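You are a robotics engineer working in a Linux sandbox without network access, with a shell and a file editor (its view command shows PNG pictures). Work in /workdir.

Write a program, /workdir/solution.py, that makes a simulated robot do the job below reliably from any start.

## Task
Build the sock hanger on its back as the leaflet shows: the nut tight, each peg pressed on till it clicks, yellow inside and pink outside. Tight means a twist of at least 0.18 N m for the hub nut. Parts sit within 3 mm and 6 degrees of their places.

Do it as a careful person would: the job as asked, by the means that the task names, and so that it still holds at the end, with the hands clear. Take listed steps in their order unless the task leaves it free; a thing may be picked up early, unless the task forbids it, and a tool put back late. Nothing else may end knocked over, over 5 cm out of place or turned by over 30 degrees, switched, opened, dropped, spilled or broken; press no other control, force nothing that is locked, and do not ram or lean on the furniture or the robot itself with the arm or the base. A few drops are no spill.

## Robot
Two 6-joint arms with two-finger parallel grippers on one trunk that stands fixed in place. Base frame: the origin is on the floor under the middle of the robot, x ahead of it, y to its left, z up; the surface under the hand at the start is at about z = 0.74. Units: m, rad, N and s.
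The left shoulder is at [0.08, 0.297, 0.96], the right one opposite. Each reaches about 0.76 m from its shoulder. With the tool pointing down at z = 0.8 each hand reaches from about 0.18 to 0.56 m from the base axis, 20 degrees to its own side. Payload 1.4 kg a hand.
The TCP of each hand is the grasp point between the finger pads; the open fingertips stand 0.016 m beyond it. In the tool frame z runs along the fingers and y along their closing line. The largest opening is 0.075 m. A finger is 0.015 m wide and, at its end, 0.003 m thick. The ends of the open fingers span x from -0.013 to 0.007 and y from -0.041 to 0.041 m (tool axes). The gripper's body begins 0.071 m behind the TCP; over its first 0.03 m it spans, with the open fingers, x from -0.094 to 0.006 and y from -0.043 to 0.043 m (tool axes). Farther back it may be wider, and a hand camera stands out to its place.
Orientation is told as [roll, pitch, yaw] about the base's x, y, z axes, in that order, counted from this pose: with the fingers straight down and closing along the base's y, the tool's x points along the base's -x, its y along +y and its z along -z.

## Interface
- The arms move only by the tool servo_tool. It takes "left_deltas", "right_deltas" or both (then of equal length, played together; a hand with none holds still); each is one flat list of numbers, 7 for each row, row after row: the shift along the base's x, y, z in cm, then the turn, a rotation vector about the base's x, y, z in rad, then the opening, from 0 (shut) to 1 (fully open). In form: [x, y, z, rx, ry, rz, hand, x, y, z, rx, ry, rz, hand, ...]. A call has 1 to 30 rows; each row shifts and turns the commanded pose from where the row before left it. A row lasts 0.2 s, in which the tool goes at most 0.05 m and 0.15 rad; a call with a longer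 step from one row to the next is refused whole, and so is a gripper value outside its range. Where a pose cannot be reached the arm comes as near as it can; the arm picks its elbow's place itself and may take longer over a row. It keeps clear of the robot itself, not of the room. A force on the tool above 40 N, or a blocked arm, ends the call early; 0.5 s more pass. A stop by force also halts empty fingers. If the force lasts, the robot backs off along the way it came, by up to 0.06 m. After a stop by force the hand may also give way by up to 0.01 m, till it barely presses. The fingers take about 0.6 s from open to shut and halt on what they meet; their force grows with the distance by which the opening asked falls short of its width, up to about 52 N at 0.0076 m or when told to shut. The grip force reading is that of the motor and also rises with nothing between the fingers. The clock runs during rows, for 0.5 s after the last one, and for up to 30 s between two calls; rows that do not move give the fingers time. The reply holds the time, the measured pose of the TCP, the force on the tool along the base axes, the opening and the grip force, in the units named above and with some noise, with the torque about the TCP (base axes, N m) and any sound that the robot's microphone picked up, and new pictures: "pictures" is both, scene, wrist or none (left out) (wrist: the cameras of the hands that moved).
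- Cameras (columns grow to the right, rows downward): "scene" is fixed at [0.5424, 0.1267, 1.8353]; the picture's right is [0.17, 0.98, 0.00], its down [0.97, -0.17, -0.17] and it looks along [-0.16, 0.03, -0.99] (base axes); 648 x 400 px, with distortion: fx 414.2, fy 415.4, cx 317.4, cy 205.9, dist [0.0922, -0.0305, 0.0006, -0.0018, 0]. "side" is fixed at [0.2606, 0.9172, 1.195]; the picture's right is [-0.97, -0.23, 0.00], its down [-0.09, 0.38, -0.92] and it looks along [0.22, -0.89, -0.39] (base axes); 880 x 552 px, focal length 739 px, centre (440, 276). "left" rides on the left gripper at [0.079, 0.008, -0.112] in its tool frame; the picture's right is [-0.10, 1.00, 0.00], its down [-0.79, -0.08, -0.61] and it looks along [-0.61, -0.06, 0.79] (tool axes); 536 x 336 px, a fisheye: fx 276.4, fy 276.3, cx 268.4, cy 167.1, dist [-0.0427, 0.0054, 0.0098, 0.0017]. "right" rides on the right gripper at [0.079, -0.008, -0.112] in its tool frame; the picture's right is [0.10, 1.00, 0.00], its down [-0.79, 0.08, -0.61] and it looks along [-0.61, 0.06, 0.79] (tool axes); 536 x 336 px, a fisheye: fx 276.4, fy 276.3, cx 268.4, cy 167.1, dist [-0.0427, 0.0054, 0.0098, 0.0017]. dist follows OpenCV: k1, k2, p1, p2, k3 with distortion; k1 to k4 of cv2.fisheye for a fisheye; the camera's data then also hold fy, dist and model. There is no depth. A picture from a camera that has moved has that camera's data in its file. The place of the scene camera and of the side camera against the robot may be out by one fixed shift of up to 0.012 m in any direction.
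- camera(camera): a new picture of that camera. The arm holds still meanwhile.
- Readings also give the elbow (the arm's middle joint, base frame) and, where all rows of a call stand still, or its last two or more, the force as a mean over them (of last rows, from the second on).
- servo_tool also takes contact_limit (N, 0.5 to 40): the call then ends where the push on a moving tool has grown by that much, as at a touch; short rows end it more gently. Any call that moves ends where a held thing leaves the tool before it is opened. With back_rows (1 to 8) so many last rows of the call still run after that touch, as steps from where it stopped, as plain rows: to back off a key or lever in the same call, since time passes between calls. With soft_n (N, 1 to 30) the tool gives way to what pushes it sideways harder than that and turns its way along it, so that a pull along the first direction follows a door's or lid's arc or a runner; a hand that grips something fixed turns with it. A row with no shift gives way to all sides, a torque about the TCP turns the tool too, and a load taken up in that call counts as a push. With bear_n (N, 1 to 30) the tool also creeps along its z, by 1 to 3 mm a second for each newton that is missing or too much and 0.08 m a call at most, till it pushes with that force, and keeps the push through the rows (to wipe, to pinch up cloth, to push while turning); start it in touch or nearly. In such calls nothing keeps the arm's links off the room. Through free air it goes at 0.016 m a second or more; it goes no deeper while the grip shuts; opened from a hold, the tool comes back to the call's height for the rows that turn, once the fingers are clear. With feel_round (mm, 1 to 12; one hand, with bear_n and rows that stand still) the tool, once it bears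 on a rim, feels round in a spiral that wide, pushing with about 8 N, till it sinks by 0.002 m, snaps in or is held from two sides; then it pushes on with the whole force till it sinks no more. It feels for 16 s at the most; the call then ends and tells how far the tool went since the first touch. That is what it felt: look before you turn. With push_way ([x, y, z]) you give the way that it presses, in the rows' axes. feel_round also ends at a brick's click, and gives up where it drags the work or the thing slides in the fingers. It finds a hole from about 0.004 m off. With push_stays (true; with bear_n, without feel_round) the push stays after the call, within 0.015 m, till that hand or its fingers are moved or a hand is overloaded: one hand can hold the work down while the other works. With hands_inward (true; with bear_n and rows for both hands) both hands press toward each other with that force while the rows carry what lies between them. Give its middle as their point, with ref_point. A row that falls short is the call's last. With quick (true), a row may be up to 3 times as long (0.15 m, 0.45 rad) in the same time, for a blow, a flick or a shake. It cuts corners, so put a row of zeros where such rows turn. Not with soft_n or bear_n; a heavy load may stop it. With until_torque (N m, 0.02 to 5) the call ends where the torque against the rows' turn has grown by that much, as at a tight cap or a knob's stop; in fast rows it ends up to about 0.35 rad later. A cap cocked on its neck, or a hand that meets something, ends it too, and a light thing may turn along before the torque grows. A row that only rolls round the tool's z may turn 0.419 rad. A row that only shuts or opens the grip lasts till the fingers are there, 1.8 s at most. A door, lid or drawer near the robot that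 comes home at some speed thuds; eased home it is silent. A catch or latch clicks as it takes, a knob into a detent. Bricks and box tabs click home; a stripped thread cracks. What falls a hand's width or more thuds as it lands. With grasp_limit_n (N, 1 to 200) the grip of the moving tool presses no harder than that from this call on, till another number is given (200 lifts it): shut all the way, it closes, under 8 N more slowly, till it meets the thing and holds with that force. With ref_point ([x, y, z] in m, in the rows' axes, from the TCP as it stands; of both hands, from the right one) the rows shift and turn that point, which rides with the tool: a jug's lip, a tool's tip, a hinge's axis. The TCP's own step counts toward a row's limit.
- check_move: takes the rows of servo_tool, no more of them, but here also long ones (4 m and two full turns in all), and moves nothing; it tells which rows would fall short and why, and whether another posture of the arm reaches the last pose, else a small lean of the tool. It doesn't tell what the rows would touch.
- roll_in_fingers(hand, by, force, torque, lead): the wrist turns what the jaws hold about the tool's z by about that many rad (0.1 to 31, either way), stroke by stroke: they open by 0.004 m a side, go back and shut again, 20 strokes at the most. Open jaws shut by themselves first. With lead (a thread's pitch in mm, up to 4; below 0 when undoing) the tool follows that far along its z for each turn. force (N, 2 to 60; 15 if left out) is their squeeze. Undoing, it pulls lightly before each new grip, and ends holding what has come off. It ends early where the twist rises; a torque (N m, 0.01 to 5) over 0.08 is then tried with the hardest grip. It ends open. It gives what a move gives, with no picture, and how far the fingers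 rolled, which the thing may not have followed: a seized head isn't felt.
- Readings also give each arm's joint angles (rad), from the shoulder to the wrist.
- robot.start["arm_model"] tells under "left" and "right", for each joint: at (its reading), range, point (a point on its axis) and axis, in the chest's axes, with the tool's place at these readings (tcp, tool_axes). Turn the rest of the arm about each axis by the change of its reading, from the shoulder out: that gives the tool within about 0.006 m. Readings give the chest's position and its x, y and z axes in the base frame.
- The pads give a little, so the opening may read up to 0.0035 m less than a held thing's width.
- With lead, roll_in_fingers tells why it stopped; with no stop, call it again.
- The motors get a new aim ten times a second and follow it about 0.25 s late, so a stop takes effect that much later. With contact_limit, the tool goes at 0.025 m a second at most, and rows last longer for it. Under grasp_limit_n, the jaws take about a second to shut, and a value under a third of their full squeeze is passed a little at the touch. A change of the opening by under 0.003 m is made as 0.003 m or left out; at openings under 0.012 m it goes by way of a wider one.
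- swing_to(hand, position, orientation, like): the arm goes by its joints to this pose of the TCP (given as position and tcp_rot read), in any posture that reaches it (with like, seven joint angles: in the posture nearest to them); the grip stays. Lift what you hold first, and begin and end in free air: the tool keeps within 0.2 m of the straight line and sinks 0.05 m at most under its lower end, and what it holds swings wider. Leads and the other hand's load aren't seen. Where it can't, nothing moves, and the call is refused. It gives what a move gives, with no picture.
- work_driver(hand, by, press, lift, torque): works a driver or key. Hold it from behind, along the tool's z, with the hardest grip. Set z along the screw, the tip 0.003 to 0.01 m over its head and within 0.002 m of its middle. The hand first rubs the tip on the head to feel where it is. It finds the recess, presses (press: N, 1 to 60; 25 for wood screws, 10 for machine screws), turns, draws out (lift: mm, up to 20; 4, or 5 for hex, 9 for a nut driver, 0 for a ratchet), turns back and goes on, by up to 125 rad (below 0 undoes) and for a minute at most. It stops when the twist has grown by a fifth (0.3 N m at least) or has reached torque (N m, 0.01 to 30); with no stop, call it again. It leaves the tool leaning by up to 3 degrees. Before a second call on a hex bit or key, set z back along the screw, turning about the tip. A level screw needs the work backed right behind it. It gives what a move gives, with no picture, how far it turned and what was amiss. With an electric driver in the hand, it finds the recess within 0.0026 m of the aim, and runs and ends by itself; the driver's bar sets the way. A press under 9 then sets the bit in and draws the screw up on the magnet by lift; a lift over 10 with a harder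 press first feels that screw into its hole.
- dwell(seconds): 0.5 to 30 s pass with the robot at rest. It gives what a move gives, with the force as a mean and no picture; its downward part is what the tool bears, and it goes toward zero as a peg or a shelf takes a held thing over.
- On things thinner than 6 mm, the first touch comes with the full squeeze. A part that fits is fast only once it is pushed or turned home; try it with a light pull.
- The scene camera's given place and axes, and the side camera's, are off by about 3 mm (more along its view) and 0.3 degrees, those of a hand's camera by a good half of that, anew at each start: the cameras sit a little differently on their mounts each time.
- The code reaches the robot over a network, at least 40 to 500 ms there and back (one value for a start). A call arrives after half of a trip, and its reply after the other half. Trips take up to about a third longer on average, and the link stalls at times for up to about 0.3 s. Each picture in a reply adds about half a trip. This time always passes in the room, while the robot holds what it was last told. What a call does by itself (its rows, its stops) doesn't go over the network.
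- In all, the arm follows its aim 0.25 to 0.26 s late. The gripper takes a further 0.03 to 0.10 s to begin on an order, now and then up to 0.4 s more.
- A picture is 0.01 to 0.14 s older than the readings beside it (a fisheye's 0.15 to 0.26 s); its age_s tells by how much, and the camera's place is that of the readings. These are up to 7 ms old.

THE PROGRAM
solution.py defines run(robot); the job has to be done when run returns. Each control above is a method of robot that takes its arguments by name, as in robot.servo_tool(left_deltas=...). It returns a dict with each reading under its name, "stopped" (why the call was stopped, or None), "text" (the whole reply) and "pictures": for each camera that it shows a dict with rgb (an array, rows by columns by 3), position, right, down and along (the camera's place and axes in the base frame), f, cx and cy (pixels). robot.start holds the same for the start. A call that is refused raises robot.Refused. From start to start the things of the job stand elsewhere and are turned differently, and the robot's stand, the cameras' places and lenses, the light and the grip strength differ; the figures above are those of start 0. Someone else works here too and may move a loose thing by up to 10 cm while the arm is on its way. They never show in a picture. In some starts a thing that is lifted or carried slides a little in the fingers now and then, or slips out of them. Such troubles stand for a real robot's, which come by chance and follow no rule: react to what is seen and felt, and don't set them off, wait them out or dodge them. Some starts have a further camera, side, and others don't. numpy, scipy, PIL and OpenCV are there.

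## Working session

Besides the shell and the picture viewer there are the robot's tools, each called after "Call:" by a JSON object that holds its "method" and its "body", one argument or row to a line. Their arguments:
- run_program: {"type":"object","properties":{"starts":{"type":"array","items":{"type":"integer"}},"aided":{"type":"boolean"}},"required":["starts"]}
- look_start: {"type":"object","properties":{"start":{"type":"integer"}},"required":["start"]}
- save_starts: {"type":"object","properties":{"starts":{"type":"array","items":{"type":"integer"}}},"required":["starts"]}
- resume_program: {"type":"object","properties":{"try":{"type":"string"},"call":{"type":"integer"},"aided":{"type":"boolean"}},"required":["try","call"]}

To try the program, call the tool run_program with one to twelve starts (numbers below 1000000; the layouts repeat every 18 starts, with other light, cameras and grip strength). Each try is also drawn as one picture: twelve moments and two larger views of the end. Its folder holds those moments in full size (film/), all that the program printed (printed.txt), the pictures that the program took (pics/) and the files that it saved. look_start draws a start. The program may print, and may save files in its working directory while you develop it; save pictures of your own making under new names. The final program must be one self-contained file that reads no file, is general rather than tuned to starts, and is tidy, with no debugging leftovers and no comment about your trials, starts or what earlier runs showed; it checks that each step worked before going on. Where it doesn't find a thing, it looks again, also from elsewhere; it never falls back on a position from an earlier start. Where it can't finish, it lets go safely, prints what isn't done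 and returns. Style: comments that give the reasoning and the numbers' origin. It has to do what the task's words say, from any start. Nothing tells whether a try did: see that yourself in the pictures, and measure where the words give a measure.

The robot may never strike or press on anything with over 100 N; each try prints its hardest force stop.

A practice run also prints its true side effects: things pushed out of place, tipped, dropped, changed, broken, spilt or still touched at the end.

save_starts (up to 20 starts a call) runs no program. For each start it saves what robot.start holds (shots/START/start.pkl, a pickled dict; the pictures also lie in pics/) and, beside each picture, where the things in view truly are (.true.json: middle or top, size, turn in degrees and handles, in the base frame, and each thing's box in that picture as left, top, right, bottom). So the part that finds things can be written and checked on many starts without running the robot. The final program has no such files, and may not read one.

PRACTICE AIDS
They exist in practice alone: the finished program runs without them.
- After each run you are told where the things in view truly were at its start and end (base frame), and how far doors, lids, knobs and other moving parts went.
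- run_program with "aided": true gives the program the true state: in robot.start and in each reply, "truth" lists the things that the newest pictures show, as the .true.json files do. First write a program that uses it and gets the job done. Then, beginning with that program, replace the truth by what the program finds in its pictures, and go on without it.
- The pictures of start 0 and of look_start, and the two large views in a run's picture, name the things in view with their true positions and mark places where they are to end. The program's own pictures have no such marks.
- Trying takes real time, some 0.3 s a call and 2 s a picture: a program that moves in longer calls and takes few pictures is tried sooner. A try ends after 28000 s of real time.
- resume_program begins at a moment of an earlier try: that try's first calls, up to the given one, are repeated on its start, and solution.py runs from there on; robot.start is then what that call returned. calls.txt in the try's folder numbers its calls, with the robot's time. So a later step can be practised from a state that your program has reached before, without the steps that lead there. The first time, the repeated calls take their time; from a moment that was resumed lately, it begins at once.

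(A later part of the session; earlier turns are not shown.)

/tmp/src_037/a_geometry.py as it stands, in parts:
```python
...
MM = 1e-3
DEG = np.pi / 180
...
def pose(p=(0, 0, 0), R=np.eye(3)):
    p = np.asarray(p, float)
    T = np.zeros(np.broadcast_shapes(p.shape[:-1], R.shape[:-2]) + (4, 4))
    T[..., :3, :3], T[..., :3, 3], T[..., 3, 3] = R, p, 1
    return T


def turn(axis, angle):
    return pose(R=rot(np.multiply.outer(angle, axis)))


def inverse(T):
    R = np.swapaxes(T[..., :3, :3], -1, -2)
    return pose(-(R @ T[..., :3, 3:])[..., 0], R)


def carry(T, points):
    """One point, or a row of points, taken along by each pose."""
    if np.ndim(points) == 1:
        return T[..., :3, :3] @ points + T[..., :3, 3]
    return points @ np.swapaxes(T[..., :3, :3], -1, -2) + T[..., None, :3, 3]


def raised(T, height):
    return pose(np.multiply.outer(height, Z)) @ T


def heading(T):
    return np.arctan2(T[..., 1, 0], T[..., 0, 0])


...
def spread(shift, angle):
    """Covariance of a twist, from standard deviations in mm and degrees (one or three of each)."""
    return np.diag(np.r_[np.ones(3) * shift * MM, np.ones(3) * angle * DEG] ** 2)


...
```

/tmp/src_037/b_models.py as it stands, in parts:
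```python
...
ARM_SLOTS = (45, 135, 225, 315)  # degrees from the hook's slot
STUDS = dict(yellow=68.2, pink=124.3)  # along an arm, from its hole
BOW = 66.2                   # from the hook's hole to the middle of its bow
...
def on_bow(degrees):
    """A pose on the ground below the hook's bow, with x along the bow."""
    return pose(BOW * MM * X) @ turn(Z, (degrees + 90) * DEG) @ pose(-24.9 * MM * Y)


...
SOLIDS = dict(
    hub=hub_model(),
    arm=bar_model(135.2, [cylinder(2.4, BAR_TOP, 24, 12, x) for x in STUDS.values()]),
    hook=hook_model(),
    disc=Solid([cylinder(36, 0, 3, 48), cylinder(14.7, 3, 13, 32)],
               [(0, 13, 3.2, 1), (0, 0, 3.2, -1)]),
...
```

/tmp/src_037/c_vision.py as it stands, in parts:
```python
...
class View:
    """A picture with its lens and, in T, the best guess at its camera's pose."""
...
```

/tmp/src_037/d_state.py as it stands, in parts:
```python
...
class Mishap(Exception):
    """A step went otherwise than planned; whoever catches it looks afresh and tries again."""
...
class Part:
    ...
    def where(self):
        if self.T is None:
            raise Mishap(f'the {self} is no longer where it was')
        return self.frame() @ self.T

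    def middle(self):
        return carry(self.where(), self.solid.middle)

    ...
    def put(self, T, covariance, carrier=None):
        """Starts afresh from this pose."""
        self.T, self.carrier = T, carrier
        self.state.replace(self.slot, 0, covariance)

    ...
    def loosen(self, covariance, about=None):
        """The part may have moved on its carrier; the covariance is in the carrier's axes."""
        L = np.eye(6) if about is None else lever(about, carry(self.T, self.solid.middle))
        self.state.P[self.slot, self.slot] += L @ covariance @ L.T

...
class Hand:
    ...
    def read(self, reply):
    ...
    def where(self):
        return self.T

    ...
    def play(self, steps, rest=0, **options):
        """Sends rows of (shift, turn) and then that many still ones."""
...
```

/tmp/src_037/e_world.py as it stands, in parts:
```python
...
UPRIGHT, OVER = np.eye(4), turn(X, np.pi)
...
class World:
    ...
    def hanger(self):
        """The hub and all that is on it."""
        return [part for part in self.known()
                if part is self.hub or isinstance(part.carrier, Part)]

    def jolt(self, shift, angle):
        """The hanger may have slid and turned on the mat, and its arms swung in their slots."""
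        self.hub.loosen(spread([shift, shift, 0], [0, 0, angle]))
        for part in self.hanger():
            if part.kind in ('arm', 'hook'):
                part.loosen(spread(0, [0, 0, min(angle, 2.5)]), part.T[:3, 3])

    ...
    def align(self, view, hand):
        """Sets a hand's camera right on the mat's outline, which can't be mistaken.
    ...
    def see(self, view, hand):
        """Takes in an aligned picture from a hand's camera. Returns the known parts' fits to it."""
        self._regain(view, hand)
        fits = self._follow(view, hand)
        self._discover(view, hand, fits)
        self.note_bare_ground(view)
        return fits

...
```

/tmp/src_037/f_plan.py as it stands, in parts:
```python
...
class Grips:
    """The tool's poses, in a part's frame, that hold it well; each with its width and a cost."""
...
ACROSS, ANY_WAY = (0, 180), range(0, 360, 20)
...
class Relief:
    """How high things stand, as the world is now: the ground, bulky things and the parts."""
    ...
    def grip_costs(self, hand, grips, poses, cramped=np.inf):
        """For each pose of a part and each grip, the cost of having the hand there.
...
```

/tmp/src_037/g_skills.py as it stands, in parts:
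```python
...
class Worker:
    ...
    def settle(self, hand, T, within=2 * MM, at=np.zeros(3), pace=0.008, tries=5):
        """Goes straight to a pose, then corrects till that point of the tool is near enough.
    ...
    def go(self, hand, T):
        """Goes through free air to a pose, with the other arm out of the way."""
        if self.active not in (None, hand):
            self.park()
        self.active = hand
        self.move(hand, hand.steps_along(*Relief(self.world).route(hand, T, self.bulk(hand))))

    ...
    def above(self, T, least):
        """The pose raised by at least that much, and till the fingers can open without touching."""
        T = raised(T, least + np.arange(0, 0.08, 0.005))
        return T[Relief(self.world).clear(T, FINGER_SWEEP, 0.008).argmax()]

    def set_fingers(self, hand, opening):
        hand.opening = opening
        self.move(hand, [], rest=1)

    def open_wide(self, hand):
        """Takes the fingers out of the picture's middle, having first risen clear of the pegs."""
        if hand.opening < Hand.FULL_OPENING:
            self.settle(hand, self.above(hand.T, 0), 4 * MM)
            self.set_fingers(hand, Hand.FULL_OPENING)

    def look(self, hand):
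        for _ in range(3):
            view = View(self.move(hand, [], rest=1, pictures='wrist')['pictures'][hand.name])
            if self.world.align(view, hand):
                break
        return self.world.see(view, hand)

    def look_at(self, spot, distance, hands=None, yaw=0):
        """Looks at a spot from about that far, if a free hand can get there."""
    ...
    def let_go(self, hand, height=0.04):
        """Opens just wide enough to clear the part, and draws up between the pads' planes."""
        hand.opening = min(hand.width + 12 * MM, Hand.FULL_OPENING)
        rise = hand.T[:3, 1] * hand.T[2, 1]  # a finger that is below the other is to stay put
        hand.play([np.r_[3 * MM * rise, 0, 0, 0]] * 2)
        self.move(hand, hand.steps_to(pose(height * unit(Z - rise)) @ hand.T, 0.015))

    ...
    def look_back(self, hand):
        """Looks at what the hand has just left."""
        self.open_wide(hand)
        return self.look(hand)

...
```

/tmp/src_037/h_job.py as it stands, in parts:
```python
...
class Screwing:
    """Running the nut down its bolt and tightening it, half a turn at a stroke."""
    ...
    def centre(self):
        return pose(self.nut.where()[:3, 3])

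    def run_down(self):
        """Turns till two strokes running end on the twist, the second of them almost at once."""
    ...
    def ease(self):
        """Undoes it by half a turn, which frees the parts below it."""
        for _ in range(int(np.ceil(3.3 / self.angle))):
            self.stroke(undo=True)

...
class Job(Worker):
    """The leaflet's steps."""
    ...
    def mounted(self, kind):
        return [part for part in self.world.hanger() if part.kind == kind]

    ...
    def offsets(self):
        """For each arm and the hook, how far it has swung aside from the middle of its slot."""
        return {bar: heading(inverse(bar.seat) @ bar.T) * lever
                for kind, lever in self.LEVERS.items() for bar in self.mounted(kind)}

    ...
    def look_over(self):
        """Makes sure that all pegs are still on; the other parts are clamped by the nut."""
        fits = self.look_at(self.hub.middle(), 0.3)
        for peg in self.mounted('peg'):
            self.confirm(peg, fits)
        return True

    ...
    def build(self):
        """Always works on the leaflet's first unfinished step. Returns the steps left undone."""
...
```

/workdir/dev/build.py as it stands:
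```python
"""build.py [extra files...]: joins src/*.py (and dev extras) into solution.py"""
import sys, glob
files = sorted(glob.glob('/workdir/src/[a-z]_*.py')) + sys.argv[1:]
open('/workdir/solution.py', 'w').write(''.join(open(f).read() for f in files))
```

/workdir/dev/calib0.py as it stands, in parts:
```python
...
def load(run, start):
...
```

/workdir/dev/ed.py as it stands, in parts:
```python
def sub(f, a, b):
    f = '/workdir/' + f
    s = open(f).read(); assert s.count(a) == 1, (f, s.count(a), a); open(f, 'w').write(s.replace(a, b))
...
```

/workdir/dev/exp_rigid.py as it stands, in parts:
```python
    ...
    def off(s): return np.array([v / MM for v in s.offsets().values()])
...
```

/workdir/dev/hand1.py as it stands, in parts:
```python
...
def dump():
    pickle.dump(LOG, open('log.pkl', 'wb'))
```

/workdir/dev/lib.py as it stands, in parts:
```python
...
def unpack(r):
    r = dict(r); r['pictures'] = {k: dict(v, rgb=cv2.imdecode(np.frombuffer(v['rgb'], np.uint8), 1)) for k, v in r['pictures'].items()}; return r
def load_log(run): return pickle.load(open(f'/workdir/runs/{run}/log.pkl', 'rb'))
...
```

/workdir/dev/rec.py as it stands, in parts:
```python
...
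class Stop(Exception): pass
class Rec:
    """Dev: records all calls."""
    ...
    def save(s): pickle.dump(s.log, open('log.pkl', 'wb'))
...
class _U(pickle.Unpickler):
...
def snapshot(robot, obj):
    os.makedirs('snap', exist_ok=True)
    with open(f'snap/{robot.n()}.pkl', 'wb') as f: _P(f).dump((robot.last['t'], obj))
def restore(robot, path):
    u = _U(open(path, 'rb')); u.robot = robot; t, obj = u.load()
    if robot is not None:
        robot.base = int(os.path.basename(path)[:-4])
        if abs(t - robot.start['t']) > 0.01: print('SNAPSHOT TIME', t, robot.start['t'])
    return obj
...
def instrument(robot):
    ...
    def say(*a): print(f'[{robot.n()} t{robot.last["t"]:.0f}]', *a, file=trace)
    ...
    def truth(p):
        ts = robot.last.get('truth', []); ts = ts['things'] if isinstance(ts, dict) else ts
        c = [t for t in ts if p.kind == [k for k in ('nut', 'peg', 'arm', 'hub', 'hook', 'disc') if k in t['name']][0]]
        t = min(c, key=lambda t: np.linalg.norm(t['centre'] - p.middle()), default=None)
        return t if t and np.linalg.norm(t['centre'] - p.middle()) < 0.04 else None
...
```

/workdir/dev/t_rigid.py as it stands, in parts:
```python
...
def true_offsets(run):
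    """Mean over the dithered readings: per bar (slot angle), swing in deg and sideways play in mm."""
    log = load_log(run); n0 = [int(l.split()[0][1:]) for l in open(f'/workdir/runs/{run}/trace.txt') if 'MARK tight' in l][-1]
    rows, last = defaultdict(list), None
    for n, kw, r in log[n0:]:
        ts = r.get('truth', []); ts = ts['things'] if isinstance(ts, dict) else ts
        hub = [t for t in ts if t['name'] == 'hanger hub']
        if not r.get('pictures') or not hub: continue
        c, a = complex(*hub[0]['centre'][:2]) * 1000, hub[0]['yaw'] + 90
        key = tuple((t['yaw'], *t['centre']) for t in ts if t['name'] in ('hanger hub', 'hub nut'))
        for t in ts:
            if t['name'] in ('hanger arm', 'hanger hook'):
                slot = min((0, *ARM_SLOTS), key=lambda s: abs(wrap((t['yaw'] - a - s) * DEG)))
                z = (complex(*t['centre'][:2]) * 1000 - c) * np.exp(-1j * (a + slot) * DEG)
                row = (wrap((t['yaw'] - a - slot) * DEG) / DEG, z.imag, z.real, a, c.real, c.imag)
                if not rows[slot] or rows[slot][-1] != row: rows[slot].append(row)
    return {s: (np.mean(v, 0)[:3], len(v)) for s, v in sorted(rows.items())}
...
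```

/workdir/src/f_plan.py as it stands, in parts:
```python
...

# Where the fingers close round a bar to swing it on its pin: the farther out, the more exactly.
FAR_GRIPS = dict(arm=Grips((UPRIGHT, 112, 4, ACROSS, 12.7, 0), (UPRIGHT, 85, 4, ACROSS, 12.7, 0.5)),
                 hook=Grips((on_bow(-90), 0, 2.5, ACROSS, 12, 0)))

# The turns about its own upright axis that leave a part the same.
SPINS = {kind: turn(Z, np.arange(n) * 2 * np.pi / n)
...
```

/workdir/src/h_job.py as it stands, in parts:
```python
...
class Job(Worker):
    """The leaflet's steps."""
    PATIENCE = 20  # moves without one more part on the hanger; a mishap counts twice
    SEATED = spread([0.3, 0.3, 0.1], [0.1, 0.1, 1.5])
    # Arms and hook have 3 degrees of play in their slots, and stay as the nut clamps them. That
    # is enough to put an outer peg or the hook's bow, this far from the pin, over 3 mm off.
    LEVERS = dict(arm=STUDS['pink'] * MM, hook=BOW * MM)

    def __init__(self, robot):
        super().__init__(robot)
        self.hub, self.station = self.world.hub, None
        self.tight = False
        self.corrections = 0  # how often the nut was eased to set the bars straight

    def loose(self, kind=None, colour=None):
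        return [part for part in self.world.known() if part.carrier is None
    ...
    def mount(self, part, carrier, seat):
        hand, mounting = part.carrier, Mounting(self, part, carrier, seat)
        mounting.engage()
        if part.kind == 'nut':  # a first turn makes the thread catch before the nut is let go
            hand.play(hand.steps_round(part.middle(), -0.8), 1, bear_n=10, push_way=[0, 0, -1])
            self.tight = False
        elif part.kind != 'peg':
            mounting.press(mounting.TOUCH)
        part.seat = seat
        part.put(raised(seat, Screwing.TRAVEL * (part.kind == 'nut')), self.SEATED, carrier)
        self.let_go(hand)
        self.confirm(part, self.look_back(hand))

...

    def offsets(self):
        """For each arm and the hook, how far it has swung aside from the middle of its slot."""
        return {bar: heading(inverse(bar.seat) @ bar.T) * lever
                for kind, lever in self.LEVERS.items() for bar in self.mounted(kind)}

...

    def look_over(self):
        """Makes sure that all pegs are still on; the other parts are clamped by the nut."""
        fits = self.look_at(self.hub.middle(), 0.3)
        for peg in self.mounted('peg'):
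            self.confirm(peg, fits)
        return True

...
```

```bash
cd /workdir/dev; cat ed.py; cat > z.py <<'EOF'
from ed import *
sub(F, """# Where the fingers close round a bar to swing it on its pin: the farther out, the more exactly.
FAR_GRIPS = dict(arm=Grips((UPRIGHT, 112, 4, ACROSS, 12.7, 0), (UPRIGHT, 85, 4, ACROSS, 12.7, 0.5)),
                 hook=Grips((on_bow(-90), 0, 2.5, ACROSS, 12, 0)))
""", """# Where the fingers close round a bar to swing it on its pin: the farther out, the more exactly.
# The flat finger inside the hook's bow meets its curve 2 mm early.
FAR_GRIPS = dict(arm=Grips((UPRIGHT, 112, 4, ACROSS, 12.7, 0), (UPRIGHT, 85, 4, ACROSS, 12.7, 0.5)),
                 hook=Grips((on_bow(-90) @ pose(MM * Y), 0, 2.5, ACROSS, 12, 0)))
""")
sub(H, """    # Arms and hook have 3 degrees of play in their slots, and stay as the nut clamps them. That
    # is enough to put an outer peg or the hook's bow, this far from the pin, over 3 mm off.
    LEVERS = dict(arm=STUDS['pink'] * MM, hook=BOW * MM)
""", """    # Hook and arms have 3 degrees of play in their slots, and stay as the nut clamps them. That can
    # put an outer peg 6 mm off. They are judged at the hook's middle and at the outer studs.
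    LEVERS = dict(hook=SOLIDS['hook'].middle[0], arm=STUDS['pink'] * MM)
    # The nut drags the hub on a little before it clamps them, so they are set ahead of it.
    AHEAD = turn(Z, -0.4 * DEG)
""")
src = open(H).read()
a, b = src.index("    def offsets(self):"), src.index("    def look_over(self):")
new = '''    def offsets(self, turned=UPRIGHT):
        """For the hook and each arm, how far aside it is from its place, turned so on its pin."""
        return {bar: carry(inverse(bar.seat @ turned) @ bar.T, lever * X)[1]
                for kind, lever in self.LEVERS.items() for bar in self.mounted(kind)}

    def gauge(self):
        """The disc hides most of the hub, whose turn shows only in close looks from many sides."""
        for hand in sorted(self.hands, key=lambda hand: hand is not self.active):
            for yaw in (-0.8, 0, 0.8):
                self.look_at(self.hub.middle(), 0.17, [hand], yaw)

    def straighten(self, bar):
        """Closes the fingers round a bar so loosely that just one of them swings it into place."""
        grips, relief = FAR_GRIPS[bar.kind], Relief(self.world, bar)
        costs = np.array([relief.grip_costs(hand, grips, bar.where()) + grips.cost
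                          for hand in self.hands])
        if not np.isfinite(costs.min()):
            return
        k, number = np.unravel_index(costs.argmin(), costs.shape)
        hand, grip, width = self.hands[k], grips.T[number], grips.width[number]
        self.open_wide(hand)
        self.go(hand, self.above(bar.where() @ grip, 0.03))
        self.look(hand)
        # The fingers are more exact than the arm. So the hand goes somewhat past the place, and
        # they stay open by as much more.
        way = -np.sign(self.offsets(self.AHEAD)[bar]) * Y
        place = self.hub.where() @ bar.seat @ self.AHEAD
        T = place @ pose(2.5 * MM * way) @ grip
        self.set_fingers(hand, width + 0.028)
        self.settle(hand, raised(T, 0.018), 2 * MM)
        self.settle(hand, T, 1.2 * MM)
        past = (carry(inverse(place) @ hand.T, 8 * MM * Z) - carry(grip, 8 * MM * Z)) @ way
        self.set_fingers(hand, width + 2 * max(past, 0.5 * MM))
        self.let_go(hand)
        bar.put(bar.seat @ self.AHEAD, self.SEATED, self.hub)
        self.world.jolt(0.5, 0.3)
        self.look_back(hand)

    def tighten(self):
        """One go at having the nut tight with the bars straight. Returns whether it is."""
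        if self.tight:
            return True
        nut = self.mounted('nut')[0]
        screwing = Screwing(self, nut)
        screwing.run_down()
        self.gauge()
        if nut.T[2, 3] > nut.seat[2, 3] + 2.5 * MM:
            screwing.ease()
            raise Mishap('the nut is stuck above its seat')
        # The offsets are known to 0.6 mm. Of the 3 mm allowed, twice that is at first kept back.
        limit = (1.8 + 0.2 * self.corrections) * MM
        self.tight = max(map(abs, self.offsets().values())) < limit or self.corrections == 6
        if not self.tight:
            self.corrections += 1
            screwing.ease()
            self.gauge()
            for bar in 2 * list(self.offsets()):  # a push is good to 0.9 mm, and may need a second
                if abs(self.offsets(self.AHEAD)[bar]) > 1.1 * MM:
                    self.straighten(bar)
        return False

'''
open(H, 'w').write(src[:a] + new + src[b:])
EOF
python z.py; awk 'length > 100 {print FILENAME": "FNR}' ../src/*.py; grep -n "BOW" ../src/*.py
```

```text
def sub(f, a, b):
    f = '/workdir/' + f
    s = open(f).read(); assert s.count(a) == 1, (f, s.count(a), a); open(f, 'w').write(s.replace(a, b))
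def cut(f, a, b, new):
    """replace from a up to (not including) b; b None = end"""
    f = '/workdir/' + f
    s = open(f).read(); assert s.count(a) == 1, (f, s.count(a), a); i = s.index(a); j = len(s) if b is None else s.index(b, i + 1)
    open(f, 'w').write(s[:i] + new + s[j:])
A, B, C, D, E, F, G, H = ['src/' + n + '.py' for n in 'a_geometry b_models c_vision d_state e_world f_plan g_skills h_job'.split()]
../src/b_models.py:115:BOW = 66.2                   # from the hook's hole to the middle of its bow
../src/b_models.py:140:    return pose(BOW * MM * X) @ turn(Z, (degrees + 90) * DEG) @ pose(-24.9 * MM * Y)Traceback (most recent call last):
  File "/workdir/dev/z.py", line 19, in <module>
    src = open(H).read()
          ~~~~^^^
FileNotFoundError: [Errno 2] No such file or directory: 'src/h_job.py'
```

```bash
cd /workdir/dev; python - <<'EOF'
s = open('z.py').read()
i = s.index("src = open(H).read()")
open('z.py', 'w').write("from ed import *\nH = '/workdir/' + H\n" + s[i:])
EOF
python z.py; awk 'length > 100 {print FILENAME": "FNR}' ../src/*.py
cat > t_views.py <<'EOF'
"""Replays the gauge views after the tight stroke with other priors and compares with the dithered truth."""
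from t_rigid import *
import os
runs = sorted(os.path.basename(d) for d in glob.glob('/workdir/runs/03[89]_*'))
runs = runs[int(sys.argv[1])::2]
sub = [0, 2, 4, 8, 10, 12]
def bars(w): return [b for b in w.hanger() if b.kind in ('arm', 'hook')]
def loose(mm):
    def f(w):
        for b in bars(w): b.loosen(spread([mm, mm, 0], 0))
    return f
def reput(mm, hub=0):
    def f(w):
        for b in bars(w):
            T = b.seat @ turn(Z, heading(inverse(b.seat) @ b.T)); b.put(T, 0, w.hub); b.loosen(spread([mm, mm, 0.1], [0.1, 0.1, 2]), T[:3, 3])
    return f
VAR = dict(same=lambda w: None, loose04=loose(0.4), loose1=loose(1), reput015=reput(0.15), reput03=reput(0.3), reput06=reput(0.6), reput15=reput(1.5))
out = {}
for run in runs:
    log = load_log(run); tr = open(f'/workdir/runs/{run}/trace.txt').readlines()
    n0 = [int(l.split()[0][1:]) for l in tr if 'MARK tight' in l][-1]
    views = [(int(l.split()[0][1:]), l.split()[3]) for l in tr if '   view ' in l]
    tru = true_offsets(run); true = {s: v[1] + 60.1 * v[0] * DEG for s, (v, n) in tru.items()}
    res = {'true': true, 'hook': tru[0][0]}
    for name, f in VAR.items():
        job = restore(None, f'/workdir/runs/{run}/snap/{n0}.pkl'); w = job.world; f(w)
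        for k in sub:
            n, hn = views[k]; hand = w.hands[hn == 'right']
            while not log[n][2]['pictures']: n -= 1
            r = unpack(log[n][2]); hand.read(r)
            if hn not in r['pictures']: continue
            view = View(r['pictures'][hn]); w.align(view, hand); w.see(view, hand)
        est = {round(heading(b.seat) / DEG) % 360: v / MM for b, v in job.offsets().items()}
        res[name, 0] = np.array([est[s] - true[s] for s in ARM_SLOTS])
    out[run] = res
    print(run, 'true play', np.array([tru[s][0][1] - 64.2 * tru[s][0][0] * DEG for s in ARM_SLOTS]), flush=True)
pickle.dump(out, open(f'/tmp/views{sys.argv[1]}.pkl', 'wb'))
EOF
(python t_views.py 0 > /tmp/v0.txt 2>&1 & python t_views.py 1 > /tmp/v1.txt 2>&1; wait); cat /tmp/v0.txt /tmp/v1.txt
cat > z2.py <<'EOF'
from lib import *
R = {**pickle.load(open('/tmp/views0.pkl','rb')), **pickle.load(open('/tmp/views1.pkl','rb'))}
keys = [k for k in next(iter(R.values())) if isinstance(k, tuple)]
for k in keys:
    E = np.array([R[r][k] for r in sorted(R)])
    print(k, f'mean {E.mean():.2f} rms {np.sqrt((E**2).mean()):.2f} common sd {E.mean(1).std():.2f} max {np.abs(E).max():.2f}', E.mean(1))
EOF
python z2.py
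```

```text
038_start150 true play [-0.57 -0.04  0.59  0.52]
039_start152 true play [-0.41 -0.28  0.3   0.38]
039_start154 true play [-0.15 -0.27 -0.32 -0.14]
039_start156 true play [ 0.1   0.6   0.18 -0.15]
039_start158 true play [ 0.29 -0.32  0.2   0.49]
039_start160 true play [-0.04 -0.24  0.15  0.3 ]
039_start162 true play [ 0.12  0.36 -0.34 -0.08]
039_start151 true play [-0.15 -0.56 -0.05 -0.18]
039_start153 true play [-0.38 -0.08  0.33  0.21]
039_start155 true play [-0.3   0.53  0.12 -0.18]
039_start157 true play [0.2  0.28 0.03 0.02]
039_start159 true play [ 0.14  0.16  0.12 -0.45]
039_start161 true play [ 0.41  0.51 -0.03 -0.33]
('same', 0) mean 0.08 rms 0.59 common sd 0.47 max 1.56 [-0.05  0.95  0.83  0.36  0.66 -0.33 -0.06 -0.63 -0.35  0.1  -0.26 -0.24  0.1 ]
('loose04', 0) mean 0.28 rms 0.62 common sd 0.44 max 1.72 [ 0.02  1.19  0.88  0.59  0.62 -0.08  0.1  -0.43 -0.31  0.19  0.17  0.22  0.47]
('loose1', 0) mean 0.62 rms 0.91 common sd 0.58 max 2.01 [ 0.33  1.56  1.19  1.49  0.56  0.21  0.2  -0.12 -0.24  0.4   0.43  0.61  1.41]
('reput015', 0) mean -0.01 rms 0.66 common sd 0.59 max 1.67 [-0.42  1.15  0.4   0.05  0.64 -0.06 -0.28 -0.69 -0.81  0.08 -0.06 -0.82  0.73]
('reput03', 0) mean 0.13 rms 0.68 common sd 0.59 max 1.67 [-0.23  1.16  0.66  0.28  0.6   0.06 -0.22 -0.58 -0.68  0.15  0.2  -0.73  1.04]
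('reput06', 0) mean 0.33 rms 0.71 common sd 0.55 max 1.67 [ 0.02  1.12  0.82  0.65  0.53  0.21  0.15 -0.33 -0.59  0.17  0.34 -0.2   1.41]
('reput15', 0) mean 1.13 rms 2.32 common sd 2.00 max 8.14 [ 0.4   7.71  1.24  1.35  0.37  0.33  0.09 -0.03 -0.22  0.11  0.62  0.51  2.16]
```

```bash
cd /workdir/dev; cat > z.py <<'EOF'
from ed import *
sub(H, """        bar.put(bar.seat @ self.AHEAD, self.SEATED, self.hub)
""", """        bar.T = bar.T @ turn(Z, heading(inverse(bar.T) @ bar.seat @ self.AHEAD))
        bar.loosen(spread(0, [0, 0, 1.5]), bar.T[:3, 3])
""")
sub(H, """        part.put(raised(seat, Screwing.TRAVEL * (part.kind == 'nut')), self.SEATED, carrier)
""", """        part.put(raised(seat, Screwing.TRAVEL * (part.kind == 'nut')), 0, carrier)
        part.loosen(self.SEATED, seat[:3, 3])
""")
sub(H, """    SEATED = spread([0.3, 0.3, 0.1], [0.1, 0.1, 1.5])
""", """    SEATED = spread([0.3, 0.3, 0.1], [0.1, 0.1, 1.5])  # a part's play about its hole
""")
EOF
python z.py; awk 'length > 100 {print FILENAME": "FNR}' ../src/*.py
cat > main4.py <<'EOF'

def run(robot):
    """Dev: whole job with a trace; the hanger is dithered after the nut is accepted, for a finer truth."""
    robot = Rec(robot); say = instrument(robot)
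    mi = Mishap.__init__
    Mishap.__init__ = lambda s, *a: (say('MISHAP', *a), mi(s, *a))[1]
    def off(s): return np.array([v / MM for v in s.offsets().values()])
    fm = Job.find_missing
    def fm2(s):
        snapshot(robot, s); return fm(s)
    Job.find_missing = fm2
    ga = Job.gauge
    def ga2(s):
        ga(s); say('GAUGE', s.corrections, off(s), f'hub {heading(s.hub.T) / DEG:.2f}')
    Job.gauge = ga2
    sn = Job.straighten
    def sn2(s, bar):
        a = s.offsets()[bar]; sn(s, bar); say(f'straighten {bar} {a / MM:.1f} -> {s.offsets()[bar] / MM:.1f}')
    Job.straighten = sn2
    ti = Job.tighten
    def ti2(s):
        r = ti(s)
        if s.tight:
            snapshot(robot, s); say('MARK tight', s.corrections, off(s)); print('corrections', s.corrections, 'offsets', off(s))
            screwing = Screwing(s, s.mounted('nut')[0])
            hand = screwing.hand; hand.opening = 0.055; grip = screwing.grip
            s.go(hand, raised(screwing.centre() @ grip, 0.018)); s.look(hand)
            s.settle(hand, screwing.centre() @ grip, MM); s.set_fingers(hand, 0)
            for k in range(20):
                hand.play([[0.0004 * np.cos(k / 3), 0.0004 * np.sin(k / 3), 0, 0, 0, -0.618 * DEG]], pictures='wrist')
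            s.let_go(hand); raise Stop('done')
        return r
    Job.tighten = ti2
    try: print(Job(robot).build())
    except Stop: pass
    except Exception: print(traceback.format_exc()[-600:])
    finally: robot.save()
EOF
python build.py rec.py main4.py; cd ..; python -c "import solution" && echo ok; sed -n 1,40p dev/fake.py
```

```text
ok
"""Smoke test: an ideal kinematic robot, no vision."""
from t_survey import *
import os, collections
class Good:
    good, fair, seen, support = True, True, 1, 1
class Kin:
    Refused = KeyError
    def __init__(s, job): s.job, s.t, s.calls, s.last, s.ctx = job, 0, 0, {'t': 0}, None
    def n(s): return s.calls
    def servo_tool(s, pictures=None, bear_n=None, until_torque=None, **kw):
        job = s.job; hand = job.hands[0] if 'left_deltas' in kw else job.hands[1]
        rows = np.reshape(kw[hand.name + '_deltas'], (-1, 7)); s.t += 0.2 * len(rows) + 0.8; s.calls += 1
        assert 1 <= len(rows) <= 30 and np.linalg.norm(rows[:, :3], axis=1).max() <= 5 and np.linalg.norm(rows[:, 3:6], axis=1).max() <= 0.15, rows
        assert 0 <= rows[:, 6].min() and rows[:, 6].max() <= 1, rows
        T = hand.reading.copy(); r = dict(stopped=None, t=s.t, pictures={hand.name: None})
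        for row in rows: T = pose(T[:3, 3] + row[:3] / 100, rot(row[3:6]) @ T[:3, :3])
        part = job.held(hand)
        if bear_n and part and not np.abs(rows[:, :6]).any():
            m = s.ctx
            if m and m.part is part:
                off = np.linalg.norm((inverse(m.carrier.where() @ m.seat) @ part.where())[:2, 3])
                goal = 0 if off > 2 * MM else dict(peg=2 * MM if bear_n < 15 else 7.9 * MM, nut=3.5 * MM).get(part.kind, m.entry)
                if part.kind == 'peg' and bear_n > 15 and off <= 2 * MM: r['heard'] = 'snap'
                T = raised(T, m.depth() - goal)
            else:
                W = part.where(); T = raised(T, (job.world.set_down(part.solid, W) - W)[2, 3])
        if until_torque and until_torque < 1:
            nut = job.mounted('nut')[0]
            if nut.T[2, 3] < nut.seat[2, 3] + 0.2 * MM: T = hand.reading; r['stopped'] = 'torque'
        fix = inverse(hand.linkage.forward(hand.q)) @ hand.reading
        q, room = hand.linkage.solve(T @ inverse(fix), np.zeros(6))
        if room < 0: print('   (short', hand.name, round(float(room), 3), T[:3, 3], q, [f.name for f in traceback.extract_stack()[-8:-2]], ')')
        T = hand.linkage.forward(q) @ fix
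        width = rows[-1, 6] * 0.075
        if width == 0: width = (job.plan.width if job.plan.part.carrier in (None, hand) or job.plan.part.kind != 'nut' or True else 0) - MM if not s.screwing else 24.6 * MM
        n = hand.name
        r.update({n + '_joint angles': np.insert(q, 2, 0), n + '_position': T[:3, 3], n + '_tcp_rot': Rotation.from_matrix(T[:3, :3] @ DOWN.T).as_euler('xyz'), n + '_width': width, n + '_wrist_force': [0, 0, 0]})
        s.last = r; return r
def pp(T): return f'{(T[:3, 3] / MM).round()} yaw {heading(T) / DEG:.0f} tilt {tilt(T) / DEG:.0f}'
def world_for(st):
```

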